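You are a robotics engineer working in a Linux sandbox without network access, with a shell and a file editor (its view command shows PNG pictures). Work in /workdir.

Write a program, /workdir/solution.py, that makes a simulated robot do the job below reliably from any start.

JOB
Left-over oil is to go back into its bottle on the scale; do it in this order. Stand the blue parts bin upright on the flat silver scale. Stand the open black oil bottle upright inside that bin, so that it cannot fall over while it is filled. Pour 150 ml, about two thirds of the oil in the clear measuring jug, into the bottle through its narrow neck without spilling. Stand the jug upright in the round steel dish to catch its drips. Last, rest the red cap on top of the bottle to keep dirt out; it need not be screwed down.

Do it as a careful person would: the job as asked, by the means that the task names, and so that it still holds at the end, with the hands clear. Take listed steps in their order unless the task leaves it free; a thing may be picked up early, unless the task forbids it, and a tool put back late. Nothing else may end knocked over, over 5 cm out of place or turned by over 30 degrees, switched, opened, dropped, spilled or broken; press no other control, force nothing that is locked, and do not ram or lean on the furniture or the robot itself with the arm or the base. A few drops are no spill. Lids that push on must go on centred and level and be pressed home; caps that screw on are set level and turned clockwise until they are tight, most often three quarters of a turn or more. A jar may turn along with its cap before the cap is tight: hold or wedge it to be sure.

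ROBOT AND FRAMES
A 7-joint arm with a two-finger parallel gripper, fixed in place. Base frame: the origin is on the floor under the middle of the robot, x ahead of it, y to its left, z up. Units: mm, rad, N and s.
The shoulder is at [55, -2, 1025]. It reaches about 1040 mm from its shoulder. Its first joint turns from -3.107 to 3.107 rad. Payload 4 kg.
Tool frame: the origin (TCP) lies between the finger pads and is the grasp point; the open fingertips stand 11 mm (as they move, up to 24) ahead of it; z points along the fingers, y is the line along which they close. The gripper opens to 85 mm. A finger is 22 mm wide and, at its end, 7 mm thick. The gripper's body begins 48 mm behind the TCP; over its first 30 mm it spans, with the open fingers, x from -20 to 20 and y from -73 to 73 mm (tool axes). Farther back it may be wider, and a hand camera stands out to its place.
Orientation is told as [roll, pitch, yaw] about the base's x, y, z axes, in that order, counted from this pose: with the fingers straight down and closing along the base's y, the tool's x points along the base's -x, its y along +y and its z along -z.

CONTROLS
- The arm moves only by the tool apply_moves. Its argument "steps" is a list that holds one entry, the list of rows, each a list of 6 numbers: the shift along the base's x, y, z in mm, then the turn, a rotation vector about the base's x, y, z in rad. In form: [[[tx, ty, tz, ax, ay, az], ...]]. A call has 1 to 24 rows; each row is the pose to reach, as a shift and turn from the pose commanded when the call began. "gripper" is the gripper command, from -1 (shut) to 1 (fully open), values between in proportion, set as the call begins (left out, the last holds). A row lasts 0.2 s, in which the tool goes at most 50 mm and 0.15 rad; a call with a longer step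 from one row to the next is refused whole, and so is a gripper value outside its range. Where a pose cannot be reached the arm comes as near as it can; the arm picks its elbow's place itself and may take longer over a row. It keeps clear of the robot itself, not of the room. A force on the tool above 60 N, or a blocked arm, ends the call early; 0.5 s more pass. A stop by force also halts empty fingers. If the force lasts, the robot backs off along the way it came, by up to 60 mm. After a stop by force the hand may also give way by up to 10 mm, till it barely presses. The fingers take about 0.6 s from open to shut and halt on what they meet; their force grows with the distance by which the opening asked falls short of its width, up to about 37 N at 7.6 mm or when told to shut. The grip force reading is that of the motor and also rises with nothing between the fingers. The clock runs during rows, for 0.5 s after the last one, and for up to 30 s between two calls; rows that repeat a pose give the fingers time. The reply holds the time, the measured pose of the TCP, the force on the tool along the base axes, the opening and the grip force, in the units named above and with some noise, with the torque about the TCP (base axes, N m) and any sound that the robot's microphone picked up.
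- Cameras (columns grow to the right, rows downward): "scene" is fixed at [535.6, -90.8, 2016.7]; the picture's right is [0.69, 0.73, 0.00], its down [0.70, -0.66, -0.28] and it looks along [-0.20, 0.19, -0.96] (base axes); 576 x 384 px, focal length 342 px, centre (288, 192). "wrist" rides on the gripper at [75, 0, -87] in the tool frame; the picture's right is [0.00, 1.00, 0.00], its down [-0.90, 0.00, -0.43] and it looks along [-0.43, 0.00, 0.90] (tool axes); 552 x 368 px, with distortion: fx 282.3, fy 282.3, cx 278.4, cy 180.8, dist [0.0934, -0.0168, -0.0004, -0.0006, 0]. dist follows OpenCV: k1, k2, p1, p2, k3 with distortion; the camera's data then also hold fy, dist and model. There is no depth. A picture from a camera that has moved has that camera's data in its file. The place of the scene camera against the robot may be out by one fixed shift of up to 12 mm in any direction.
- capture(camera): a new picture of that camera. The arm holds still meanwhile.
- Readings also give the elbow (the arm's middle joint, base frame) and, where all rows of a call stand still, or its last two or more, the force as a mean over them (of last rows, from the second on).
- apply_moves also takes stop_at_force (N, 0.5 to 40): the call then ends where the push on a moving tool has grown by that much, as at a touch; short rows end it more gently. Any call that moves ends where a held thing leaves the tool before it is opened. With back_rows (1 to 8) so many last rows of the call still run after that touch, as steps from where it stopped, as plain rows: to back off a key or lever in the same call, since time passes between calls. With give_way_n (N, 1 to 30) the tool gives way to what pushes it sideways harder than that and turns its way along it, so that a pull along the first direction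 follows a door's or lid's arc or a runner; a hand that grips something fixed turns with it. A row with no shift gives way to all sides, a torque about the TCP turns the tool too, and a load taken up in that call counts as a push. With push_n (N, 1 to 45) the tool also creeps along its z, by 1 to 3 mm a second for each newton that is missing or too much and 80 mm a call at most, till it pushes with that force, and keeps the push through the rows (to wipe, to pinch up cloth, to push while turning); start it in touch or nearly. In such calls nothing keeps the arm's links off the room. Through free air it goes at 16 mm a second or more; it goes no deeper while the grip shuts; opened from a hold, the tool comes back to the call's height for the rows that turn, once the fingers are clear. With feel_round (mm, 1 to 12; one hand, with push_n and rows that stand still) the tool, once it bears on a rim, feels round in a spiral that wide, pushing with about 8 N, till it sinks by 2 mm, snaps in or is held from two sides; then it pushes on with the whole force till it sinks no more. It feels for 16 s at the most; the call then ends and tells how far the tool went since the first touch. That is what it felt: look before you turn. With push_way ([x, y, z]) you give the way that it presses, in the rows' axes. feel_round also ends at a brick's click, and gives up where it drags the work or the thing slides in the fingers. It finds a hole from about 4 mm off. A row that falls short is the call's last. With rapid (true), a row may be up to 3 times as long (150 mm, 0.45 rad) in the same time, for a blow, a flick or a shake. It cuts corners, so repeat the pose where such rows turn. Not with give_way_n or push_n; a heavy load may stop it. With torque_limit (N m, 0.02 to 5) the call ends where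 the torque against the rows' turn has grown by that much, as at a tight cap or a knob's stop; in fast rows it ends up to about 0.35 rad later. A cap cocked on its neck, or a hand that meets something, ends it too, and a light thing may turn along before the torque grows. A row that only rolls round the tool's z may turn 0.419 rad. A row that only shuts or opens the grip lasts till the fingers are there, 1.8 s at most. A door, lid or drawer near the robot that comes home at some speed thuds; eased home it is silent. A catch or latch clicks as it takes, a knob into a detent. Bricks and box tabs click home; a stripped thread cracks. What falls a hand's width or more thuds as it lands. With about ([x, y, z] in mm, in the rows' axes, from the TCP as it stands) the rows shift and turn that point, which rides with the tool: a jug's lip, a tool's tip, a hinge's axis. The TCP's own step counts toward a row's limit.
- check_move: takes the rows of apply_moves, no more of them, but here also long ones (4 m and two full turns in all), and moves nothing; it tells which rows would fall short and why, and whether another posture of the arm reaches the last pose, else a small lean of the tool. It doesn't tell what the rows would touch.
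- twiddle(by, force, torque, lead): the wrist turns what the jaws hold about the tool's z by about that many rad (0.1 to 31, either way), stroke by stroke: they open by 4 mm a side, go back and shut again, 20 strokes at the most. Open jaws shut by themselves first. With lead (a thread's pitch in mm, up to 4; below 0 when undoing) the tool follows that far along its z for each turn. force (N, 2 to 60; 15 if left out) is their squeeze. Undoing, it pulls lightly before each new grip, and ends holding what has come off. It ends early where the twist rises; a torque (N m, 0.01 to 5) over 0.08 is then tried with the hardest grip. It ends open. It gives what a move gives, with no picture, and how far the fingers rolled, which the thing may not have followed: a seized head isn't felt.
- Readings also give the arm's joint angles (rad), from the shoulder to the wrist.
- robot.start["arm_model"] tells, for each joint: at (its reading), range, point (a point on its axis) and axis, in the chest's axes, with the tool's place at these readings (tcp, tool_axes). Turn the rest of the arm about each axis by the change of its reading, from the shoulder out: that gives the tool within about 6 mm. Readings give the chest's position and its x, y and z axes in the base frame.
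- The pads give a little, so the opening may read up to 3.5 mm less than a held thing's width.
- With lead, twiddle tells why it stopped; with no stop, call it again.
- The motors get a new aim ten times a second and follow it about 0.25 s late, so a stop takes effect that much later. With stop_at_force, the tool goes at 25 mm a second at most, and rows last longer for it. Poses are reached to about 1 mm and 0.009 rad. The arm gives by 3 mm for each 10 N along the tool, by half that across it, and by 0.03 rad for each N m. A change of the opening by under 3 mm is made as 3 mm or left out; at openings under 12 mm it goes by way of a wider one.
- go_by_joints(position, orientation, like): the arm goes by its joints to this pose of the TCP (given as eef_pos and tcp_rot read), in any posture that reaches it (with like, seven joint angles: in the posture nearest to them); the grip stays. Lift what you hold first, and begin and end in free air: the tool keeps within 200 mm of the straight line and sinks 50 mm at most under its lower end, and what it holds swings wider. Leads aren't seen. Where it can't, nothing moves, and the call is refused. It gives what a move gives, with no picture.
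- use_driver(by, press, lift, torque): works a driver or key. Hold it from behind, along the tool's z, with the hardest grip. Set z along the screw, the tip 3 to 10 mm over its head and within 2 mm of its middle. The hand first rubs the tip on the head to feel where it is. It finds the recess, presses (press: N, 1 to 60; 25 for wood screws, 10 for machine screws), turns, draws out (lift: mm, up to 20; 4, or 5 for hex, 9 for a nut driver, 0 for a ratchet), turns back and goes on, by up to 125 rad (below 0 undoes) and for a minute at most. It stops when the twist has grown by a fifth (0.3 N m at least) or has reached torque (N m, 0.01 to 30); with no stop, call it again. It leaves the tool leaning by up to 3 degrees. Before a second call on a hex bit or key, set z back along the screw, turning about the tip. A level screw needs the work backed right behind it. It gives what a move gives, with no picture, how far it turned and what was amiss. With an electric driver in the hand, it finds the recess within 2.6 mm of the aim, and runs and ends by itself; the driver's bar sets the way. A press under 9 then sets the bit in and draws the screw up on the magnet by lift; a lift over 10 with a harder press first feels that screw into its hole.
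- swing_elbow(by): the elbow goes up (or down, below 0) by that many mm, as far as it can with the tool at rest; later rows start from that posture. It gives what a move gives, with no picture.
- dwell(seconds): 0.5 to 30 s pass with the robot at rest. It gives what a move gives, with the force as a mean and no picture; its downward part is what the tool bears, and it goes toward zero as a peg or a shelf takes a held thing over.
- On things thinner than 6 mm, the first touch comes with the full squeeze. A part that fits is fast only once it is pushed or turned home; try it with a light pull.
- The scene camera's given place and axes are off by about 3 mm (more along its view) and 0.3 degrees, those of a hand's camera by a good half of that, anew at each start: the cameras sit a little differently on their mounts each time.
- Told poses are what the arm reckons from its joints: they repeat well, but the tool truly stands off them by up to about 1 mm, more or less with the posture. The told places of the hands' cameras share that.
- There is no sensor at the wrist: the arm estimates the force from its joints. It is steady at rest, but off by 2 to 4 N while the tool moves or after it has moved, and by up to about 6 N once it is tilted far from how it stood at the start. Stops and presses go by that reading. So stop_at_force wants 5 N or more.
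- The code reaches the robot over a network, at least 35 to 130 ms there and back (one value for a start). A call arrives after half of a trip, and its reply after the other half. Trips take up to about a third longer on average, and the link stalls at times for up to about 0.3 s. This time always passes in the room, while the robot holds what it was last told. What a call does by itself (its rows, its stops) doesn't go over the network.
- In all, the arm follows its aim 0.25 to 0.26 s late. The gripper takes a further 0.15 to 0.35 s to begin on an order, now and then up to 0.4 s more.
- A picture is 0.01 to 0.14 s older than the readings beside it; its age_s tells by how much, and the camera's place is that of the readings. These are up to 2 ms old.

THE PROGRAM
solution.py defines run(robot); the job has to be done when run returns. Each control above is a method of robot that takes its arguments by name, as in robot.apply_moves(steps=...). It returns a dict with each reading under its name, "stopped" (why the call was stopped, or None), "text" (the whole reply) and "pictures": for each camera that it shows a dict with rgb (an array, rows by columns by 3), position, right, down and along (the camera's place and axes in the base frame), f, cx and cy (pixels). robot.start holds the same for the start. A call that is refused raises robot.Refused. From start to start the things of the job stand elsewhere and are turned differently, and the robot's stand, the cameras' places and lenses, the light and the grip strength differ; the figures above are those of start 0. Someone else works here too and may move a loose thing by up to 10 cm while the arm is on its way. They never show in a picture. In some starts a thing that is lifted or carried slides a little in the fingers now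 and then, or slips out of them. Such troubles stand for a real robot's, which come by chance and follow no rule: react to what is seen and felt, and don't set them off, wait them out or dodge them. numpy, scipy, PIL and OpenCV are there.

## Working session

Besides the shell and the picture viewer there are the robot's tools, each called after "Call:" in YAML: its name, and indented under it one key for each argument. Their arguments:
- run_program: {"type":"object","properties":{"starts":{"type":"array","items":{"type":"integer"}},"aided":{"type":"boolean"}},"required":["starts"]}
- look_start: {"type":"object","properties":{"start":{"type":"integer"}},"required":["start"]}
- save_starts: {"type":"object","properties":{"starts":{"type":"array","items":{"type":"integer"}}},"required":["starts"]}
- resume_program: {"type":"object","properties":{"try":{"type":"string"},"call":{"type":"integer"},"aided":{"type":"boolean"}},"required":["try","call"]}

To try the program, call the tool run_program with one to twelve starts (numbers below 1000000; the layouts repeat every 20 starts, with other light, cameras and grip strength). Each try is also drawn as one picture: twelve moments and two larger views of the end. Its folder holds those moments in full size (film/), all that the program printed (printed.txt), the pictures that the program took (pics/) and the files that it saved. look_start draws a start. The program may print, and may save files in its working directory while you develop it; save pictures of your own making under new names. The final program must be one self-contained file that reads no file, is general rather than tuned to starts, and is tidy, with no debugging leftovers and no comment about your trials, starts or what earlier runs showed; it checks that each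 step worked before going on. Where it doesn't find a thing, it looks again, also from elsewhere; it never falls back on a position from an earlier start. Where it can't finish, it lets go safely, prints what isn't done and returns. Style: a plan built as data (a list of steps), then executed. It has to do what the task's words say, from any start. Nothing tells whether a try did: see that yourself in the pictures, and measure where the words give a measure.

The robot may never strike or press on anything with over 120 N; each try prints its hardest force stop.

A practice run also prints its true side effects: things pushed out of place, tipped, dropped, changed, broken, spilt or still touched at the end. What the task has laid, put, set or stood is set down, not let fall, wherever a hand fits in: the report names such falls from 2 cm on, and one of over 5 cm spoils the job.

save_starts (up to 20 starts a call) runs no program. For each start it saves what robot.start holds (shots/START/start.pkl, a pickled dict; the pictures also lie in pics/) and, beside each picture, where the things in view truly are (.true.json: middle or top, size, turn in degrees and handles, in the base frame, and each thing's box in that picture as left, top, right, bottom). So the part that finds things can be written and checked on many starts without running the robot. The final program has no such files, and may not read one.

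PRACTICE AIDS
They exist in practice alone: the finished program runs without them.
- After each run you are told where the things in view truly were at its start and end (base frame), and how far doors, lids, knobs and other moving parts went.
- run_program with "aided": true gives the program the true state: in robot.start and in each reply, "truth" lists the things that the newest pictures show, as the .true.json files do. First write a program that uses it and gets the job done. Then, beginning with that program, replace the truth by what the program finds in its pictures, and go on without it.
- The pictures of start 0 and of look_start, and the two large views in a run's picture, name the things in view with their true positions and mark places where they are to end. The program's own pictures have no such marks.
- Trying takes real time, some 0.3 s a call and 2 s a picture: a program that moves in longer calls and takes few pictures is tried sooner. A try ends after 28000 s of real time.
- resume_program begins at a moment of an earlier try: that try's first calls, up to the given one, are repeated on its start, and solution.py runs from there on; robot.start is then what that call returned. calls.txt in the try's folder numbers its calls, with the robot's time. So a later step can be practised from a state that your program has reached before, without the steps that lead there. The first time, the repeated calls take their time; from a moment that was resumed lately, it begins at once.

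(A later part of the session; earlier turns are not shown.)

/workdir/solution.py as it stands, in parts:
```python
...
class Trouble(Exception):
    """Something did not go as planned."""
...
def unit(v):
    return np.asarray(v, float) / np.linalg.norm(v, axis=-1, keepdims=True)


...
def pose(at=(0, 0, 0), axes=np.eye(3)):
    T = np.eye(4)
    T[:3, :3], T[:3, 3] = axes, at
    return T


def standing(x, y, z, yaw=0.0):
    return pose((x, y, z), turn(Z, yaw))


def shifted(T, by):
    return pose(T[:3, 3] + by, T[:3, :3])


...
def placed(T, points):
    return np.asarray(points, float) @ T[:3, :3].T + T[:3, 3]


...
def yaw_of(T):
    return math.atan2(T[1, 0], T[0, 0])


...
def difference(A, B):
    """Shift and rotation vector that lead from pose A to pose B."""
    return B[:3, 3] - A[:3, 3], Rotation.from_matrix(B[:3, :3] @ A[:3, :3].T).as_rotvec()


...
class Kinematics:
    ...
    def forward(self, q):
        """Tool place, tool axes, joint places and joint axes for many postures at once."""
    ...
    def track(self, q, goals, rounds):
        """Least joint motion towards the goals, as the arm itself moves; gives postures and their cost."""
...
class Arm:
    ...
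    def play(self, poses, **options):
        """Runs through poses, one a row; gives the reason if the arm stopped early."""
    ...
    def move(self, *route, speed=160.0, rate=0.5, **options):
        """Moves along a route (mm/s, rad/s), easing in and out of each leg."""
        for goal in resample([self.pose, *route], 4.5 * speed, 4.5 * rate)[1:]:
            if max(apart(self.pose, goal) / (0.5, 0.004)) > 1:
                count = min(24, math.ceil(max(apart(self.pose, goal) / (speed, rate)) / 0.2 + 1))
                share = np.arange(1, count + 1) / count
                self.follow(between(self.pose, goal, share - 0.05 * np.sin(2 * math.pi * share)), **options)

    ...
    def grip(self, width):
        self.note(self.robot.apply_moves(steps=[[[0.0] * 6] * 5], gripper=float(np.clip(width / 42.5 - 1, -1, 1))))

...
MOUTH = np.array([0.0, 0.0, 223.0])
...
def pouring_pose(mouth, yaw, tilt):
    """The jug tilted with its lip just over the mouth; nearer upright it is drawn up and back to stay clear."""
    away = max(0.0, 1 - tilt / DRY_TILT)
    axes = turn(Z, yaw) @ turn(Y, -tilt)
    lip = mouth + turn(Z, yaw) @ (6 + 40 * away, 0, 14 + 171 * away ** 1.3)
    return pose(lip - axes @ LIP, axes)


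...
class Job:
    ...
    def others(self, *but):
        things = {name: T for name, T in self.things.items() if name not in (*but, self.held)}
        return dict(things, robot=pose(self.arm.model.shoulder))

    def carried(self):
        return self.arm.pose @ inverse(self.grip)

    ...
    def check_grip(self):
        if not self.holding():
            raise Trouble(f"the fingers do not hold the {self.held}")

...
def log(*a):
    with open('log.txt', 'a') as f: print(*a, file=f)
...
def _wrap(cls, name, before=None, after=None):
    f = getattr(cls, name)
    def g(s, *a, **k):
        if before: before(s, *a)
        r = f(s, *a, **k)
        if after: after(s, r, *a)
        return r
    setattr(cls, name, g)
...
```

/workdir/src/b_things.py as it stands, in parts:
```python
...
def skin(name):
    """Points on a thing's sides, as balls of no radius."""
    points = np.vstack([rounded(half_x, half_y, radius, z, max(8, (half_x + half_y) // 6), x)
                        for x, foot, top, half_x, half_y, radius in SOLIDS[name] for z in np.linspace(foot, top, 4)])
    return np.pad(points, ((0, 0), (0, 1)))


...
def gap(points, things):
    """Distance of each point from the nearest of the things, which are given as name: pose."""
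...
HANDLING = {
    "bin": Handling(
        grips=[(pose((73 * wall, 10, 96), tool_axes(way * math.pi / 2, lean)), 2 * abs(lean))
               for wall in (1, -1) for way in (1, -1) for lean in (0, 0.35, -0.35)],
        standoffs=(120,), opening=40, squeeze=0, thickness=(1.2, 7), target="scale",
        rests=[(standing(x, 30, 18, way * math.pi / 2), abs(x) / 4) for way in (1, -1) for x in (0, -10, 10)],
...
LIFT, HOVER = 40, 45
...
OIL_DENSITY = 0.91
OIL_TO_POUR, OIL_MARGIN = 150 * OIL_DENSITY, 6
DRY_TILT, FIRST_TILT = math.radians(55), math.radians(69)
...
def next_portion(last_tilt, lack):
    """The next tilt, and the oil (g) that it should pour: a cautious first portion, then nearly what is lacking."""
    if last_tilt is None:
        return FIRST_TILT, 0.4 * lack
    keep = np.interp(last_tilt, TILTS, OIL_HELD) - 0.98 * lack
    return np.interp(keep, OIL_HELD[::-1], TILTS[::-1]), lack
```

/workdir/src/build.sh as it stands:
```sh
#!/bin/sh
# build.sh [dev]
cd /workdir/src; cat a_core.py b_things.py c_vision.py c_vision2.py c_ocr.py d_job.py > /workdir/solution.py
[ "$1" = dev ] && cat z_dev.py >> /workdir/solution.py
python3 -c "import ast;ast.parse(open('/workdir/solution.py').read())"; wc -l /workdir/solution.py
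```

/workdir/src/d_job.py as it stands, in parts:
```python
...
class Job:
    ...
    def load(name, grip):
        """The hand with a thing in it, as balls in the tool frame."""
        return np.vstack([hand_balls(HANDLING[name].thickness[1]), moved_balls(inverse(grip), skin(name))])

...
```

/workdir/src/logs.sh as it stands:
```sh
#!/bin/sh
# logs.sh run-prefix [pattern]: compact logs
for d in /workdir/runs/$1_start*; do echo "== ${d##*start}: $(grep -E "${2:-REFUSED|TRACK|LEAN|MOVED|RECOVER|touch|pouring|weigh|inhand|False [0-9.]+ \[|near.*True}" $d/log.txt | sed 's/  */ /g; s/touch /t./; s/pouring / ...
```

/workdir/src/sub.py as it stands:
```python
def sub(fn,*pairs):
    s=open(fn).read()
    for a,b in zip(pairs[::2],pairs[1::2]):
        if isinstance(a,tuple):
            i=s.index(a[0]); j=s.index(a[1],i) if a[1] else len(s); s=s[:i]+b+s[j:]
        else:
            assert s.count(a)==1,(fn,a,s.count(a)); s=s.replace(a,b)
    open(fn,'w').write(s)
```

```bash
cd /workdir/src; ./logs.sh 025; for n in 109 117; do echo "=== $n"; cat ../runs/025_start$n/log.txt | tr '\n' ';' | sed 's/  */ /g'; echo; done
```

```text
== 109: t.bin 2.8;W342 ;RECOVER bottle 0.0 [360. 106. 1216.];MOVED 17 track bottle [0. 7. 0.] 10 tcp [345. 90. 1283.] at [361. 113. 860.] t None;t.bottle 1.6;W881 ;t.jug 0.5;P[-1. 0. -0.] 69;t.jug 4.3;W944 69.0;t.jug 9.5;P[-1. -2. 1.] 76;t.jug 3.5;W1013 76.0;t.jug 11.4;t.cap 15.0;t.cap 14.9;t.cap -0.6;
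== 112: t.bin 6.5;W342 ;t.bottle 0.2;W881 ;t.jug 6.9;P[-2. -5. 1.] 69;t.jug -0.8;W936 69.0;t.jug 5.9;P[-3. -4. -7.] 77;t.jug 6.7;W1013 77.0;t.jug 16.1;t.cap -3.2;
== 114: t.bin 4.8;W342 ;t.bottle 1.3;W880 ;t.jug 0.7;P[-1. -1. 0.] 69;t.jug -0.0;W949 69.0;t.jug 0.3;P[-1. -4. -3.] 75;t.jug 4.0;W1008 75.3;t.jug 2.5;P[-1. -4. -0.] 77;t.jug 0.1;W1021 76.3;t.jug 21.3;t.cap -1.5;
== 117: t.bin 7.5;W342 ;t.bottle 1.6;W883 ;t.jug 3.7;P[-0. -7. 0.] 69;t.jug 0.5;W944 69.0;t.jug 9.5;P[-2. -6. 2.] 76;t.jug -0.1;W1013 76.2;t.jug 0.0;P[-1. -6. -3.] 77;t.jug 4.0;W1027 77.0;t.jug 4.1;RECOVER cap 33.9 [680. -251. 927.];MOVED 47 track cap [-27. -5. 0.] -11 tcp [658. -251. 1195.] at [ 653. -255. 860.] t None;t.cap -0.4;
== 126: t.bin 0.9;W342 ;t.bottle 1.4;W881 ;t.jug 0.4;P[-1. 1. -0.] 68;t.jug -0.1;W935 69.0;t.jug 0.1;P[-0. 0. -0.] 77;t.jug -0.1;W1022 77.1;t.jug 0.2;t.cap 15.0;t.cap 15.2;t.cap 0.0;
== 133: t.bin 2.5;W342 ;t.bottle 4.8;REFUSED [201. 299. 1195.] [ 1.105 0.113 -0.136 1.319 0.243 1.443 -0.712] [ 1.33 -0.14 -0.03 1.57 0.25 1.48 -0.83];W881 ;t.jug 0.4;P[1. 2. -1.] 69;t.jug -0.3;W941 69.0;t.jug 6.0;P[1. -2. -0.] 76;t.jug -0.2;W1015 76.3;t.jug 16.0;t.cap 0.6;
== 143: t.bin 2.4;W342 ;t.bottle 4.0;W881 ;t.jug 0.3;P[-0. 1. 1.] 69;t.jug -1.0;W944 69.0;t.jug 0.5;P[-1. -2. -6.] 76;t.jug 9.3;W1012 76.0;t.jug 16.4;t.cap 0.0;
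== 151: t.bin 1.2;W342 ;t.bottle 1.5;W881 ;t.jug 0.9;P[-1. -1. 1.] 69;t.jug -0.3;W943 69.0;t.jug -0.1;P[-1. -2. 0.] 76;t.jug -0.1;W1011 76.1;t.jug -0.2;P[-1. -3. -0.] 77;t.jug 0.1;W1028 76.9;t.jug -0.3;t.cap 15.3;t.cap -0.1;
=== 109
look 3 scale True 0.89 [ 0.3 -0.5 0. ] -0.1 ;look 4 scale True 0.9 [-0.1 0.8 0. ] -0.1 ;pinpoint scale [0.5 0.2 0. ] -0.1;look 5 bin True 0.82 [-0.4 0.4 0. ] 0.2 ;look 6 bin True 0.77 [0.4 0.2 0. ] 0.2 ;pinpoint bin [0.1 0.7 0. ] 0.2;near 7 bin 0.62;touch bin 2.8;look 9 bin True 0.78 [-0.4 -0.3 0. ] -0.1 ;ocr 10 0.93 4.23 342;weigh 342 ;look 12 bin True 0.79 [-0.5 -0.4 0. ] -0.1 ;look 13 bin True 0.77 [-0.4 0.5 0. ] 0.0 ;pinpoint bin [-0.1 0. 0. ] -0.1;look 14 bottle True 0.67 [0.3 0.9 0. ] 0.3 ;look 15 bottle True 0.63 [-0.3 0.3 0. ] 0.4 ;pinpoint bottle [0.1 0.4 0. ] 0.3;near 16 bottle 0.72;RECOVER bottle 0.0 [ 360. 106. 1216.];MOVED 17 track bottle [0. 7. 0.] 10 tcp [ 345. 90. 1283.] at [361. 113. 860.] t None;look 18 bin True 0.8 [-1.6 0.7 0. ] 0.3 ;look 19 bin True 0.78 [-0.6 1.2 0. ] 0.3 ;pinpoint bin [-1. 0.7 0. ] 0.3;look 20 bottle True 0.62 [0.8 1.4 0. ] 0.4 ;look 21 bottle True 0.65 [0.2 0.8 0. ] 0.4 ;pinpoint bottle [0.7 1. 0. ] 0.4;near 22 bottle 0.75;touch bottle 1.6;look 24 bottle True 0.6 [0.1 0.1 0. ] -0.4 ;ocr 25 0.92 2.45 881;weigh 881 ;look 27 bottle True 0.55 [-0. -0.5 0. ] -0.5 ;look 28 bottle True 0.6 [ 0.3 -0.1 0. ] -0.8 ;pinpoint bottle [ 0.2 -0.4 0. ] -0.5;look 29 dish True 0.81 [-0.4 0.2 0. ] 0.0 ;look 30 dish True 0.77 [0.1 0.1 0. ] 0.0 ;pinpoint dish [-0.2 -0.1 0. ] 0.0;look 31 jug True 0.82 [-0.4 0.9 0. ] -0.2 ;look 32 jug True 0.82 [-1.1 0.4 0. ] -0.2 ;pinpoint jug [-0.6 0.5 0. ] -0.2;near 33 jug 0.48;near 34 jug 0.26;touch jug 0.5;pouring [-1. 0. -0.] 69;touch jug 4.3;ocr 36 0.93 3.68 944;weigh 944 69.0;touch jug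 9.5;pouring [-1. -2. 1.] 76;touch jug 3.5;ocr 38 0.92 3.83 1013;weigh 1013 76.0;near 39 dish 0.56;touch jug 11.4;look 41 jug True 0.64 [-0.9 1.5 0. ] 0.4 ;look 43 bottle True 0.61 [ 0.3 -0.8 0. ] -0.5 ;look 44 bottle True 0.58 [-0.2 0.4 0. ] -0.4 ;pinpoint bottle [ 0.4 -0. 0. ] -0.5;look 45 cap True 0.97 [-0.1 0.6 0. ] 0.0 ;look 46 cap True 0.96 [-0.7 -0.1 0. ] 0.0 ;pinpoint cap [-0.2 0. 0. ] 0.0;near 47 cap 0.94;near 48 cap 0.92;touch cap 15.0;touch cap 14.9;touch cap -0.6;look 50 cap True 0.99 [-0.7 0.1 0.6] 0.0 ;
=== 117
look 3 scale True 0.87 [-1.1 0.7 0. ] -0.1 ;look 4 scale True 0.86 [3.5 0.1 0. ] -0.1 ;pinpoint scale [ 1. -0.9 0. ] -0.1;look 5 bin True 0.65 [2.3 1.7 0. ] 0.2 ;look 6 bin True 0.65 [-2.1 0.1 0. ] 0.2 ;pinpoint bin [ 0.5 -0.4 0. ] 0.2;near 7 bin 0.57;touch bin 7.5;look 9 bin True 0.66 [-1.9 1.2 0. ] -0.6 ;ocr 10 0.95 4.43 342;weigh 342 ;look 12 bin True 0.69 [-0.8 2.1 0. ] -0.6 ;look 13 bin True 0.7 [ 2.7 -0.7 0. ] -0.5 ;pinpoint bin [ 0.1 -0.3 0. ] -0.6;look 14 bottle True 0.72 [ 3. -1.1 0. ] 0.2 ;look 15 bottle True 0.68 [-0.6 1.6 0. ] 0.3 ;pinpoint bottle [ 0.4 -0.7 0. ] 0.2;near 16 bottle 0.75;touch bottle 1.6;look 18 bottle True 0.53 [0.9 1.8 0. ] -0.2 ;ocr 19 0.94 3.19 883;weigh 883 ;look 21 bottle True 0.53 [0.6 1.9 0. ] -0.2 ;look 22 bottle True 0.45 [ 3.6 -0.5 0. ] -0.4 ;pinpoint bottle [ 0.9 -0.8 0. ] -0.2;look 23 dish True 0.75 [ 2.7 -1.3 0. ] -0.0 ;look 24 dish True 0.83 [2.1 1.1 0. ] -0.0 ;pinpoint dish [ 2.4 -0.1 0. ] -0.0;look 25 jug True 0.74 [0.5 2.3 0. ] -0.1 ;look 26 jug True 0.78 [ 3.2 -0.1 0. ] -0.3 ;pinpoint jug [ 0.6 -0.2 0. ] -0.1;near 27 jug 0.34;near 28 jug 0.25;touch jug 3.7;pouring [-0. -7. 0.] 69;touch jug 0.5;ocr 30 0.62 1.86 944;ocr 31 0.55 1.11 77;ocr 32 0.91 3.95 944;weigh 944 69.0;touch jug 9.5;pouring [-2. -6. 2.]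 76;touch jug -0.1;ocr 34 0.94 4.19 1013;weigh 1013 76.2;touch jug 0.0;pouring [-1. -6. -3.] 77;touch jug 4.0;ocr 36 0.96 5.42 1027;weigh 1027 77.0;near 37 dish 0.56;touch jug 4.1;look 39 jug True 0.42 [2. 1.5 0. ] 0.5 ;look 41 bottle True 0.5 [-0.8 1.2 0. ] -0.1 ;look 42 bottle True 0.51 [ 2.9 -1. 0. ] -0.3 ;pinpoint bottle [ 0.4 -0.9 0. ] -0.1;look 43 cap True 0.94 [ 2.5 -0. 0. ] -0.0 ;look 44 cap True 0.94 [-0.9 1.6 0. ] -0.0 ;pinpoint cap [-0. -0.9 0. ] -0.0;near 45 cap 0.95;near 46 cap 0.84;RECOVER cap 33.9 [ 680. -251. 927.];MOVED 47 track cap [-27. -5. 0.] -11 tcp [ 658. -251. 1195.] at [ 653. -255. 860.] t None;look 48 bottle True 0.51 [-0.4 1.5 0. ] -0.2 ;look 49 bottle True 0.54 [ 3. -0.8 0. ] -0.3 ;pinpoint bottle [ 0.7 -0.7 0. ] -0.2;look 50 cap True 0.97 [2.4 0.4 0. ] 0.0 ;look 51 cap True 0.95 [-1.3 2.2 0. ] -0.0 ;pinpoint cap [-0.4 -0.5 0. ] 0.0;near 52 cap 0.96;near 53 cap 0.8;touch cap -0.4;look 55 cap True 0.96 [0.3 1.3 0.6] 0.0 ;
```

View /workdir/runs/025_start109/film.png

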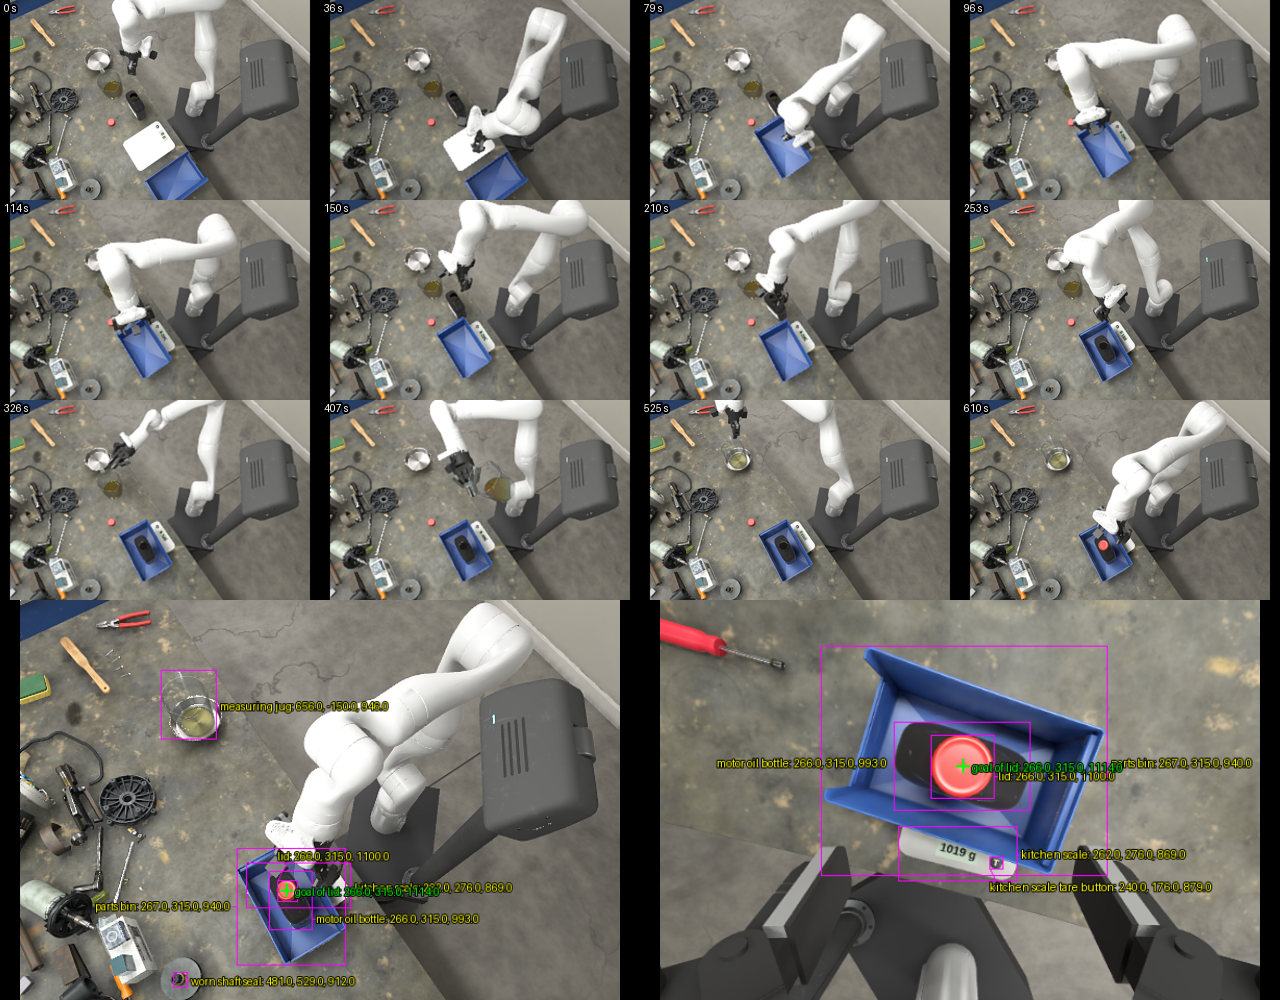

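```bash
cd /workdir/src; export OMP_NUM_THREADS=1; python3 - <<'E'
from sub import sub
sub('b_things.py',
"OIL_TO_POUR, OIL_MARGIN = 150 * OIL_DENSITY, 6","OIL_TO_POUR, OIL_MARGIN = 150 * OIL_DENSITY, 7\nAFTERFLOW = 6.5     # oil that comes when a tilt is merely repeated",
"""a cautious first portion, then nearly what is lacking.""","""a cautious first portion, then what is lacking.""",
"- 0.98 * lack","- (1.12 * lack - AFTERFLOW)")
E
cat > z_fault.py <<'E'

# ======== fault injection (development only)
_rng = np.random.default_rng(int(_time.time() * 1000) % 2 ** 31); _done = set()
def _once(key):
    if key in _done: return False
    _done.add(key); return True
def _jolt(s, name):
    for _ in range(200):
        a, r = _rng.uniform(0, 6.3), _rng.uniform(45, 100); T = shifted(s.things[name] @ standing(0, 0, 0, _rng.uniform(-.3, .3)), r * np.array([math.cos(a), math.sin(a), 0]))
        if gap(placed(T, skin(name)[:, :3]), s.others(name)).min() > 12: break
    log('FAULT', name, (T - s.things[name])[:3, 3].round(0)); s.things[name] = T
MODE = '@MODE@'
if MODE == 'pick':
    _wrap(Job, 'approach', lambda s, n, o: _once(n) and _jolt(s, n))
if MODE == 'target':
    _wrap(Job, 'pick', after=lambda s, r, n, o: n in ('bin', 'jug') and _once(n) and _jolt(s, HANDLING[n].target))
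if MODE == 'drop':
    _lower = Job.lower
    def lower(s, goal, above=HOVER):
        if s.held in ('bin', 'bottle') and _once(s.held):
            home = s.homes[s.held]; way = unit((home - goal)[:3, 3] * (1, 1, 0))
            by = way * _rng.uniform(50, 150) if s.held == 'bin' else np.append(_rng.uniform(-30, 30, 2), 0); log('FAULT drop', s.held, by.round(0))
            s.arm.move(shifted(s.arm.pose, by)); s.arm.move(shifted(goal @ s.grip, by + Z * 25), speed=60); s.arm.grip(HANDLING[s.held].opening); s.arm.grip(0); s.check_grip(); raise Trouble('dropped')
        return _lower(s, goal, above)
    Job.lower = lower
E
sed -i 's/REFUSED|/FAULT|REFUSED|/' logs.sh; ./build.sh dev; sed 's/@MODE@/pick/' z_fault.py >> ../solution.py
```

```text
1493 /workdir/solution.py
```

Call:
run_program:
  starts: [140,142,145,159]
  aided: true

```text
start 140: the program ran to its end; ended at 932 s after 383 calls; force stops 0; side effects: none; picture: runs/026_start140/film.png
truly, at the start (base frame, mm): parts bin middle [141.0, 453.0, 922.0], turned -45.0 degrees; kitchen scale pan top [310.0, 324.0, 878.0], turned -45.0 degrees; motor oil bottle middle [396.0, 141.0, 971.0], turned -45.0 degrees; tub top [141.0, 453.0, 864.0], turned -45.0 degrees; measuring jug middle [562.0, 46.0, 932.0], turned -45.0 degrees; dish top [686.0, -106.0, 874.0], turned -45.0 degrees; lid middle [516.0, 233.0, 871.0], turned -45.0 degrees; kitchen scale tare button middle [275.0, 211.0, 879.0], slid to -0.0 (shut 0.0, open 2.0); steel parts dish middle [686.0, -106.0, 881.0], turned -45.0 degrees; kitchen scale middle [297.0, 311.0, 869.0], turned -45.0 degrees
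truly, at the end (base frame, mm): parts bin middle [312.0, 339.0, 940.0], turned -135.0 degrees; motor oil bottle middle [312.0, 337.0, 993.0], turned -45.0 degrees; measuring jug middle [687.0, -115.0, 946.0], turned -58.0 degrees; dish top [686.0, -106.0, 874.0], turned -45.0 degrees; lid middle [312.0, 337.0, 1100.0], turned -45.0 degrees; kitchen scale middle [297.0, 311.0, 869.0], turned -45.0 degrees; kitchen scale tare button middle [275.0, 211.0, 879.0], slid to -0.0 (shut 0.0, open 2.0); worn shaft seal middle [517.0, 564.0, 912.0], turned -45.0 degrees
truly, parts that move: kitchen scale tare button slides from 0 (shut) to 2 (open) mm: -0 at the start, -0 to -0 on the way, -0 at the end; repair kit box lid turns from 0 (shut) to 150 (open) degrees: -0 at the start, -0 to -0 on the way, -0 at the end; front puller jaw turns from -6 (shut) to 28 (open) degrees: -0.3 at the start, -0.3 to -0.3 on the way, -0.3 at the end; puller screw turns from -14400 (shut) to 480 (open) degrees: -0 at the start, -0 to -0 on the way, -0 at the end; puller spindle slides from -60 (shut) to 2 (open) mm: 0 at the start, 0 to 0 on the way, 0 at the end; shaft seal box lid turns from 0 (shut) to 150 (open) degrees: -0 at the start, -0 to -0 on the way, -0 at the end; bearing box lid turns from 0 (shut) to 150 (open) degrees: -0 at the start, -0 to -0 on the way, -0 at the end; upper puller jaw turns from -6 (shut) to 28 (open) degrees: 21 at the start, 21 to 21 on the way, 21 at the end
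Could not yet stand the bin on the scale: the bin has been moved.
Could not yet stand the bottle in the bin: the bottle has been moved.
Could not yet pour 150 ml of oil into the bottle: the jug has been moved.
Could not yet rest the cap on the bottle: the cap has been moved.
Poured 148 ml by the scale.
All steps are done.

start 142: the program ran to its end; ended at 784 s after 336 calls; force stops 0; side effects: none; picture: runs/026_start142/film.png
truly, at the start (base frame, mm): parts bin middle [177.0, 417.0, 922.0], turned -45.0 degrees; kitchen scale pan top [345.0, 288.0, 878.0], turned -45.0 degrees; motor oil bottle middle [431.0, 106.0, 971.0], turned -45.0 degrees; tub top [177.0, 417.0, 864.0], turned -45.0 degrees; measuring jug middle [597.0, 11.0, 932.0], turned -45.0 degrees; dish top [721.0, -141.0, 874.0], turned -45.0 degrees; lid middle [552.0, 198.0, 871.0], turned -45.0 degrees; kitchen scale tare button middle [310.0, 176.0, 879.0], slid to -0.0 (shut 0.0, open 2.0); kitchen scale middle [332.0, 276.0, 869.0], turned -45.0 degrees; steel parts dish middle [721.0, -141.0, 881.0], turned -45.0 degrees
truly, at the end (base frame, mm): parts bin middle [347.0, 305.0, 940.0], turned -135.0 degrees; motor oil bottle middle [348.0, 304.0, 993.0], turned -46.0 degrees; measuring jug middle [719.0, -151.0, 946.0], turned -80.0 degrees; dish top [721.0, -141.0, 874.0], turned -45.0 degrees; lid middle [348.0, 304.0, 1100.0], turned -46.0 degrees; kitchen scale middle [332.0, 276.0, 869.0], turned -45.0 degrees; kitchen scale tare button middle [310.0, 176.0, 879.0], slid to -0.0 (shut 0.0, open 2.0); worn shaft seal middle [552.0, 529.0, 912.0], turned -45.0 degrees
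truly, parts that move: kitchen scale tare button slides from 0 (shut) to 2 (open) mm: -0 at the start, -0 to -0 on the way, -0 at the end; shaft seal box lid turns from 0 (shut) to 150 (open) degrees: -0 at the start, -0 to -0 on the way, -0 at the end; repair kit box lid turns from 0 (shut) to 150 (open) degrees: -0 at the start, -0 to -0 on the way, -0 at the end; bearing box lid turns from 0 (shut) to 150 (open) degrees: -0 at the start, -0 to -0 on the way, -0 at the end; front puller jaw turns from -6 (shut) to 28 (open) degrees: -0.3 at the start, -0.3 to -0.3 on the way, -0.3 at the end; puller spindle slides from -60 (shut) to 2 (open) mm: 0 at the start, 0 to 0 on the way, 0 at the end; puller screw turns from -14400 (shut) to 480 (open) degrees: -0 at the start, -0 to -0 on the way, -0 at the end
Could not yet stand the bin on the scale: the bin has been moved.
Could not yet stand the bottle in the bin: the bottle has been moved.
Could not yet pour 150 ml of oil into the bottle: the jug has been moved.
Could not yet rest the cap on the bottle: the cap has been moved.
Poured 146 ml by the scale.
All steps are done.

start 145: the program ran to its end; ended at 798 s after 331 calls; force stops 0; side effects: none; picture: runs/026_start145/film.png
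truly, at the start (base frame, mm): parts bin middle [177.0, 559.0, 922.0], turned -45.0 degrees; kitchen scale pan top [345.0, 430.0, 878.0], turned -45.0 degrees; motor oil bottle middle [431.0, 247.0, 971.0], turned -45.0 degrees; tub top [177.0, 559.0, 864.0], turned -45.0 degrees; measuring jug middle [597.0, 152.0, 932.0], turned -45.0 degrees; dish top [721.0, 0.0, 874.0], turned -45.0 degrees; lid middle [552.0, 339.0, 871.0], turned -45.0 degrees; steel parts dish middle [721.0, 0.0, 881.0], turned -45.0 degrees
truly, at the end (base frame, mm): parts bin middle [347.0, 446.0, 940.0], turned -135.0 degrees; motor oil bottle middle [348.0, 445.0, 993.0], turned -45.0 degrees; measuring jug middle [723.0, -10.0, 946.0], turned -80.0 degrees; dish top [721.0, 0.0, 874.0], turned -45.0 degrees; lid middle [348.0, 445.0, 1100.0], turned -45.0 degrees; kitchen scale middle [332.0, 417.0, 869.0], turned -45.0 degrees; kitchen scale tare button middle [310.0, 317.0, 879.0], slid to -0.0 (shut 0.0, open 2.0); worn shaft seal middle [552.0, 670.0, 912.0], turned -45.0 degrees
truly, parts that move: shaft seal box lid turns from 0 (shut) to 150 (open) degrees: -0 at the start, -0 to -0 on the way, -0 at the end; kitchen scale tare button slides from 0 (shut) to 2 (open) mm: -0 at the start, -0 to -0 on the way, -0 at the end; bearing box lid turns from 0 (shut) to 150 (open) degrees: -0 at the start, -0 to -0 on the way, -0 at the end; repair kit box lid turns from 0 (shut) to 150 (open) degrees: -0 at the start, -0 to -0 on the way, -0 at the end; front puller jaw turns from -6 (shut) to 28 (open) degrees: -0.3 at the start, -0.3 to -0.3 on the way, -0.3 at the end; puller spindle slides from -60 (shut) to 2 (open) mm: 0 at the start, 0 to 0 on the way, 0 at the end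; upper puller jaw turns from -6 (shut) to 28 (open) degrees: 21 at the start, 21 to 21 on the way, 21 at the end
Could not yet stand the bin on the scale: the bin has been moved.
Could not yet stand the bottle in the bin: the bottle has been moved.
Could not yet pour 150 ml of oil into the bottle: the jug has been moved.
Could not yet rest the cap on the bottle: the cap has been moved.
Poured 160 ml by the scale.
All steps are done.

start 159: the program ran to its end; ended at 1208 s after 472 calls; force stops 0; side effects: none; picture: runs/026_start159/film.png
truly, at the start (base frame, mm): parts bin middle [247.0, 488.0, 922.0], turned -45.0 degrees; kitchen scale pan top [416.0, 359.0, 878.0], turned -45.0 degrees; motor oil bottle middle [502.0, 177.0, 971.0], turned -45.0 degrees; tub top [247.0, 488.0, 864.0], turned -45.0 degrees; measuring jug middle [668.0, 82.0, 932.0], turned -45.0 degrees; dish top [792.0, -71.0, 874.0], turned -45.0 degrees; lid middle [622.0, 269.0, 871.0], turned -45.0 degrees; kitchen scale tare button middle [381.0, 247.0, 879.0], slid to -0.0 (shut 0.0, open 2.0)
truly, at the end (base frame, mm): parts bin middle [418.0, 375.0, 940.0], turned -136.0 degrees; motor oil bottle middle [418.0, 374.0, 993.0], turned -46.0 degrees; measuring jug middle [658.0, 95.0, 932.0], turned -43.0 degrees; dish top [792.0, -71.0, 874.0], turned -45.0 degrees; lid middle [622.0, 269.0, 871.0], turned -45.0 degrees; steel parts dish middle [792.0, -71.0, 881.0], turned -45.0 degrees; pump seal plate middle [900.0, 200.0, 894.0], turned -60.0 degrees
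truly, parts that move: kitchen scale tare button slides from 0 (shut) to 2 (open) mm: -0 at the start, -0 to -0 on the way, -0 at the end; shaft seal box lid turns from 0 (shut) to 150 (open) degrees: -0 at the start, -0 to -0 on the way, -0 at the end; repair kit box lid turns from 0 (shut) to 150 (open) degrees: -0 at the start, -0 to -0 on the way, -0 at the end; bearing box lid turns from 0 (shut) to 150 (open) degrees: -0 at the start, -0 to -0 on the way, -0 at the end; upper puller jaw turns from -6 (shut) to 28 (open) degrees: 21 at the start, 21 to 21 on the way, 21 at the end; front puller jaw turns from -6 (shut) to 28 (open) degrees: -0.3 at the start, -0.3 to -0.3 on the way, -0.3 at the end; puller spindle slides from -60 (shut) to 2 (open) mm: 0 at the start, 0 to 0 on the way, 0 at the end; puller screw turns from -14400 (shut) to 480 (open) degrees: -0 at the start, -0 to -0 on the way, -0 at the end
Could not yet stand the bin on the scale: the bin has been moved.
Could not yet stand the bottle in the bin: the bottle has been moved.
Could not yet pour 150 ml of oil into the bottle: the jug has been moved.
Could not yet pour 150 ml of oil into the bottle: the arm stopped: stopped in row 18: the arm was blocked (arm near the robot's body); the commanded pose is now the measured one.
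Could not yet pour 150 ml of oil into the bottle: the scale does not show the oil that was poured.
Could not yet pour 150 ml of oil into the bottle: the scale does not show the oil that was poured.
Could not yet pour 150 ml of oil into the bottle: the scale does not show the oil that was poured.
Could not yet pour 150 ml of oil into the bottle: the scale does not show the oil that was poured.
Poured 65 ml by the scale.
Not done: pour 150 ml of oil into the bottle; stand the jug in the dish; rest the cap on the bottle.
```

```bash
cd /workdir/src; ./logs.sh 026; for n in 159; do echo "=== $n"; cat ../runs/026_start$n/log.txt | tail -n +28 | grep -v -E '^(look|pinpoint)' | tr '\n' ';' | sed 's/  */ /g'; echo; done; python3 - <<'E'
import pickle,glob,numpy as np
np.set_printoptions(suppress=True,linewidth=200)
for f in sorted(glob.glob('/workdir/runs/026_start159/p[345]*.pkl')):
    if 'find' in f: continue
    d=pickle.load(open(f,'rb')); print(f[-18:],d['pose'][:3,3].round(),d['pose'][:3,2].round(2),d['joints'].round(2))
E
```

```text
== 140: FAULT bin [-65. 45. 0.];t.bin 12.1;W342 ;FAULT bottle [19. -53. 0.];t.bottle 1.8;W881 ;FAULT jug [-27. -61. 0.];t.jug 3.8;P[-1. -2. -6.] 69;t.jug 8.9;W943 69.0;t.jug 10.6;RECOVER jug 9.9 [525. 330. 1238.];t.jug 14.7;REFUSED [293. 302. 1195.] [-1.293 0.377 -0.899 1.56 -0.789 1.108 1.517] [-0.26 -0.12 -0.94 1.5 -0.22 1.38 0.36];t.jug 1.1;P[-0. -3. -2.] 76;t.jug 7.8;W1016 76.6;t.jug 21.4;FAULT cap [-39. 28. 0.];t.cap 0.1;
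== 142: FAULT bin [63. 24. 0.];t.bin 8.5;W342 ;FAULT bottle [27. 38. 0.];t.bottle 2.8;W881 ;FAULT jug [36. 88. 0.];t.jug 0.4;P[-1. 1. -0.] 69;t.jug -0.0;W946 69.0;t.jug 0.2;P[-0. 1. 1.] 76;t.jug 5.0;W1014 76.1;t.jug 16.0;FAULT cap [-87. -42. 0.];t.cap 20.4;t.cap 4.8;
== 145: FAULT bin [-37. 89. 0.];t.bin 29.6;W342 ;FAULT bottle [-66. -34. 0.];t.bottle 2.1;W881 ;FAULT jug [-45. 31. 0.];t.jug 1.2;P[-1. 1. 0.] 69;t.jug -0.3;W938 69.0;t.jug 0.0;P[-0. -1. -2.] 78;t.jug 2.4;W1027 77.3;t.jug 32.1;FAULT cap [-3. -81. 0.];t.cap -0.1;
== 159: FAULT bin [-73. -20. 0.];t.bin 1.2;W342 ;FAULT bottle [14. -64. 0.];t.bottle 2.1;W881 ;FAULT jug [72. 39. 0.];t.jug 0.7;P[-1. -2. -3.] 69;t.jug 3.4;W940 69.0;t.jug 3.0;RECOVER jug 9.7 [562. 218. 1222.];t.jug 11.8;t.jug -0.1;W944 69.0;RECOVER jug 10.0 [562. 220. 1216.];t.jug 6.9;t.jug 8.8;W944 69.0;RECOVER jug 9.7 [562. 220. 1224.];t.jug 5.7;t.jug -1.3;W944 69.0;RECOVER jug 10.0 [562. 219. 1214.];t.jug 27.8;t.jug 3.4;W944 69.0;t.jug 1.4;
=== 159
near 28 bottle 0.71;touch bottle 2.1;ocr 31 0.94 2.92 881;weigh 881 ;FAULT jug [72. 39. 0.];near 47 jug 0.3;near 48 jug 0.29;touch jug 0.7;pouring [-1. -2. -3.] 69;touch jug 3.4;ocr 50 0.92 3.71 940;weigh 940 69.0;touch jug 3.0;RECOVER jug 9.7 [ 562. 218. 1222.];touch jug 11.8;near 58 jug 0.32;near 59 jug 0.24;touch jug -0.1;ocr 60 0.91 3.37 944;weigh 944 69.0;RECOVER jug 10.0 [ 562. 220. 1216.];touch jug 6.9;near 68 jug 0.27;near 69 jug 0.21;touch jug 8.8;ocr 70 0.91 3.3 944;weigh 944 69.0;RECOVER jug 9.7 [ 562. 220. 1224.];touch jug 5.7;near 78 jug 0.24;near 79 jug 0.25;touch jug -1.3;ocr 80 0.92 3.44 944;weigh 944 69.0;RECOVER jug 10.0 [ 562. 219. 1214.];touch jug 27.8;near 88 jug 0.3;near 89 jug 0.2;touch jug 3.4;ocr 90 0.92 3.89 944;weigh 944 69.0;touch jug 1.4;
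rt159/p31_read.pkl [308. 266. 972.] [ 0.3   0.17 -0.94] [ 0.85  0.02 -0.09  2.17  0.24  0.64 -0.58]
59/p32_track_s.pkl [ 308.  266. 1195.] [ 0.29  0.17 -0.94] [ 0.82 -0.11 -0.09  1.54  0.12  1.39 -0.39]
9/p39_near_jug.pkl [ 728.  -65. 1025.] [ 0.42  0.76 -0.5 ] [-0.65  0.9  -0.32  1.07 -0.86  1.26  1.82]
59/p40_track_s.pkl [ 729.  -65. 1195.] [ 0.42  0.76 -0.5 ] [-0.59  0.83 -0.28  0.64 -0.83  1.56  1.43]
9/p47_near_jug.pkl [ 602.  -96. 1025.] [ 0.62  0.61 -0.49] [-0.49  0.54  0.28  1.77 -1.32  1.29  2.24]
9/p48_near_jug.pkl [671. -25. 967.] [ 0.62  0.61 -0.5 ] [-0.35  0.67  0.2   1.74 -1.48  1.1   2.29]
159/p49_pour_s.pkl [ 508.  274. 1248.] [ 0.94  0.29 -0.19] [-0.3  -0.16 -0.98  2.09 -1.1  -0.37  2.06]
rt159/p50_read.pkl [289. 262. 993.] [-0.3   0.86 -0.4 ] [ 0.54  0.55  0.76  2.26 -1.14  1.68  2.17]
59/p51_track_s.pkl [ 675.  -23. 1196.] [ 0.61  0.62 -0.5 ] [-0.21  0.43  0.41  1.36 -1.24  1.34  1.61]
9/p58_near_jug.pkl [ 596.  -90. 1024.] [ 0.63  0.6  -0.5 ] [-0.87  0.53 -0.27  1.79 -1.16  1.02  2.15]
9/p59_near_jug.pkl [670. -23. 968.] [ 0.63  0.6  -0.49] [-0.67  0.68 -0.31  1.76 -1.33  0.8   2.26]
```

View /workdir/runs/026_start159/film.png

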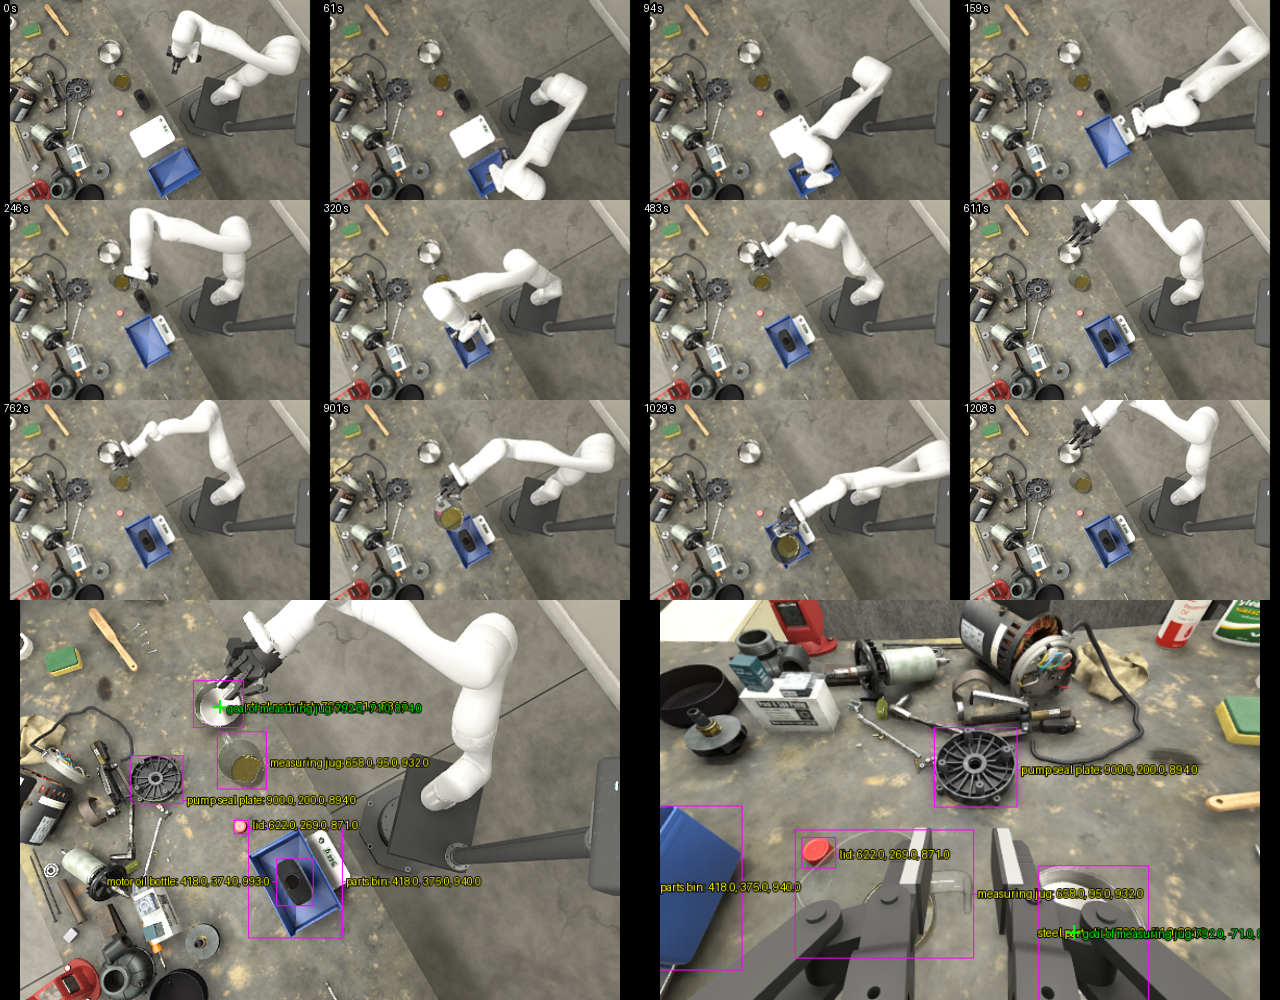

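```bash
cd /workdir/src; grep -n -A32 dwell ../runs/026_start159/calls.txt | head -48 | cut -d- -f2- | tr '\n' ';'; echo; ls ../runs/026_start159 | grep -v pkl
```

```text
215:215 528.6 s dwell;216 528.7 s capture;217 534.0 s apply_moves;218 536.4 s apply_moves;219 537.4 s apply_moves;220 542.2 s apply_moves;221 543.7 s apply_moves;222 546.2 s apply_moves;223 553.9 s apply_moves;224 556.3 s apply_moves;225 556.4 s capture;226 559.0 s apply_moves;227 561.9 s apply_moves;228 562.9 s apply_moves;229 564.1 s apply_moves;230 566.5 s apply_moves;231 567.7 s apply_moves;232 572.6 s apply_moves;233 574.1 s apply_moves;234 576.5 s apply_moves;235 582.6 s apply_moves;236 586.8 s apply_moves;237 591.8 s apply_moves;238 593.0 s apply_moves;239 595.8 s apply_moves;240 598.6 s apply_moves;241 600.4 s apply_moves;242 604.4 s apply_moves;243 606.4 s apply_moves;244 608.0 s apply_moves;245 610.3 s apply_moves;246 610.5 s capture;247 617.2 s go_by_joints;
calls.txt
film
film.png
log.txt
pics
printed.txt
solution.py
```

```bash
cd /workdir/src; ./build.sh; cat >> ../solution.py <<'E'

import pickle, time
np.set_printoptions(suppress=True, linewidth=200, precision=2)
def run(robot):
    d = pickle.load(open('/workdir/runs/026_start159/p50_read.pkl', 'rb'))
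    robot.start = dict(pickle.load(open('/workdir/shots/19/start.pkl', 'rb')), **{k: v for k, v in robot.start.items() if k != 'arm_model'})
    j = Job(robot); j.things = d['scene']; j.held = 'jug'; j.grip = pose(Z * 3) @ d['grip']
    mouth = placed(j.things['bottle'], MOUTH); yaw = yaw_of(j.carried()); print('yaw', yaw, j.arm.joints, j.arm.pose[:3, 3], (pouring_pose(mouth, yaw, 0) @ j.grip)[:3, 3])
    def check(poses):
        t = time.time(); r = robot.check_move(steps=[[np.concatenate(difference(j.arm.pose, T)).tolist() for T in poses]]); print({k: v for k, v in r.items() if k != 'pictures'}, round(time.time() - t, 1))
    poses = [pouring_pose(mouth, yaw, t) @ j.grip for t in np.linspace(0, 1.4, 24)]
    check(poses); check(poses[::4])
    q = j.arm.joints[None]
    for T in poses[:20]:
        q, c = j.arm.model.track(q, T[None], 3)
        s = j.arm.play([T]); print(j.arm.joints, j.arm.model.forward(j.arm.joints[None])[2][0, 3].round(), '| model', q[0], c.round(1), s)
        if s: break
E
```

```text
1431 /workdir/solution.py
```

Call:
resume_program:
  try: "026_start159"
  call: 234
  aided: true

```text
start 159: the program ran to its end; ended at 594 s after 22 calls; force stops 0; side effects: jug tipped; jug is still touched; picture: runs/027_start159/film.png
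truly, at the start (base frame, mm): parts bin middle [247.0, 488.0, 922.0], turned -45.0 degrees; kitchen scale pan top [416.0, 359.0, 878.0], turned -45.0 degrees; motor oil bottle middle [502.0, 177.0, 971.0], turned -45.0 degrees; tub top [247.0, 488.0, 864.0], turned -45.0 degrees; measuring jug middle [668.0, 82.0, 932.0], turned -45.0 degrees; dish top [792.0, -71.0, 874.0], turned -45.0 degrees; lid middle [622.0, 269.0, 871.0], turned -45.0 degrees; kitchen scale tare button middle [381.0, 247.0, 879.0], slid to -0.0 (shut 0.0, open 2.0)
truly, at the end (base frame, mm): parts bin middle [418.0, 375.0, 940.0], turned -136.0 degrees; motor oil bottle middle [418.0, 374.0, 993.0], turned -46.0 degrees; measuring jug middle [490.0, 299.0, 1167.0], turned -38.0 degrees; dish top [792.0, -71.0, 874.0], turned -45.0 degrees; lid middle [622.0, 269.0, 871.0], turned -45.0 degrees; kitchen scale middle [403.0, 346.0, 869.0], turned -45.0 degrees
truly, parts that move: kitchen scale tare button slides from 0 (shut) to 2 (open) mm: -0 at the start, -0 to -0 on the way, -0 at the end; shaft seal box lid turns from 0 (shut) to 150 (open) degrees: -0 at the start, -0 to -0 on the way, -0 at the end; repair kit box lid turns from 0 (shut) to 150 (open) degrees: -0 at the start, -0 to -0 on the way, -0 at the end; bearing box lid turns from 0 (shut) to 150 (open) degrees: -0 at the start, -0 to -0 on the way, -0 at the end; upper puller jaw turns from -6 (shut) to 28 (open) degrees: 21 at the start, 21 to 21 on the way, 21 at the end; front puller jaw turns from -6 (shut) to 28 (open) degrees: -0.3 at the start, -0.3 to -0.3 on the way, -0.3 at the end; puller spindle slides from -60 (shut) to 2 (open) mm: 0 at the start, 0 to 0 on the way, 0 at the end; puller screw turns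 from -14400 (shut) to 480 (open) degrees: -0 at the start, -0 to -0 on the way, -0 at the end
 -1.06  0.78  1.29] [  74.    3. 1445.] | model [ 0.78  0.02  0.73  1.78 -1.06  0.77  1.3 ] [0.] None
[ 0.8   0.    0.72  1.81 -1.04  0.7   1.34] [  69.   -1. 1445.] | model [ 0.8   0.01  0.72  1.8  -1.04  0.71  1.33] [0.] None
[ 0.81 -0.01  0.7   1.83 -1.03  0.64  1.37] [  65.   -5. 1445.] | model [ 0.81 -0.01  0.7   1.82 -1.02  0.64  1.37] [0.] None
[ 0.82 -0.02  0.68  1.85 -1.02  0.59  1.42] [  62.   -8. 1445.] | model [ 0.83 -0.02  0.69  1.85 -1.    0.58  1.4 ] [0.] None
[ 0.84 -0.04  0.65  1.87 -0.97  0.51  1.42] [  57.  -13. 1445.] | model [ 0.85 -0.04  0.67  1.87 -0.98  0.51  1.43] [0.] None
[ 0.85 -0.05  0.64  1.9  -0.96  0.45  1.46] [  54.  -17. 1445.] | model [ 0.86 -0.05  0.64  1.9  -0.95  0.44  1.45] [0.] None
[ 0.87 -0.06  0.61  1.92 -0.92  0.36  1.46] [  51.  -21. 1445.] | model [ 0.88 -0.06  0.62  1.92 -0.93  0.37  1.47] [0.] None
[ 0.88 -0.07  0.58  1.95 -0.9   0.3   1.48] [  48.  -25. 1445.] | model [ 0.89 -0.07  0.59  1.94 -0.89  0.3   1.47] [0.] None
[ 0.88 -0.08  0.55  1.97 -0.84  0.23  1.47] [  45.  -28. 1444.] | model [ 0.89 -0.08  0.55  1.97 -0.83  0.23  1.46] [0.] None
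[ 0.86 -0.09  0.48  1.99 -0.75  0.16  1.42] [  42.  -30. 1444.] | model [ 0.87 -0.09  0.5   1.99 -0.75  0.16  1.42] [0.] None
[ 0.76 -0.09  0.35  2.01 -0.61  0.1   1.3 ] [  39.  -28. 1444.] | model [ 0.8  -0.09  0.38  2.01 -0.63  0.1   1.33] [0.] None
[ 0.64 -0.09  0.2   2.04 -0.52  0.04  1.24] [  34.  -26. 1444.] | model [ 0.6  -0.09  0.16  2.03 -0.49  0.04  1.22] [0.] None
[ 0.18 -0.09 -0.27  2.04 -0.44  0.    1.18] [  24.  -13. 1444.] | model [ 0.25 -0.08 -0.2   2.04 -0.41  0.    1.15] [0.] None
[-0.07 -0.09 -0.53  2.05 -0.44 -0.03  1.2 ] [  17.   -3. 1443.] | model [-0.11 -0.09 -0.57  2.05 -0.43 -0.03  1.19] [0.] None
[-0.41 -0.13 -0.87  2.06 -0.52 -0.06  1.29] [   4.   16. 1441.] | model [-0.34 -0.12 -0.81  2.07 -0.48 -0.07  1.26] [0.] None
[-0.45 -0.14 -0.94  2.09 -0.52 -0.11  1.32] [  -0.   20. 1441.] | model [-0.47 -0.15 -0.95  2.08 -0.51 -0.1   1.31] [0.1] None
[-0.55 -0.18 -1.03  2.08 -0.54 -0.12  1.35] [ -14.   35. 1437.] | model [-0.55 -0.18 -1.04  2.09 -0.53 -0.12  1.34] [1.] None
[-0.59 -0.23 -1.07  2.08 -0.54 -0.13  1.37] [ -27.   47. 1434.] | model [-0.59 -0.23 -1.08  2.08 -0.53 -0.13  1.36] [2.6] None
[-0.64 -0.27 -1.12  2.08 -0.54 -0.14  1.38] [ -40.   63. 1428.] | model [-0.62 -0.27 -1.1   2.08 -0.53 -0.14  1.38] [4.9] None
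[-0.58 -0.27 -1.1   2.09 -0.75 -0.18  1.63] [ -44.   57. 1429.] | model [-0.65 -0.31 -1.13  2.08 -0.53 -0.14  1.39] [7.7] None
```

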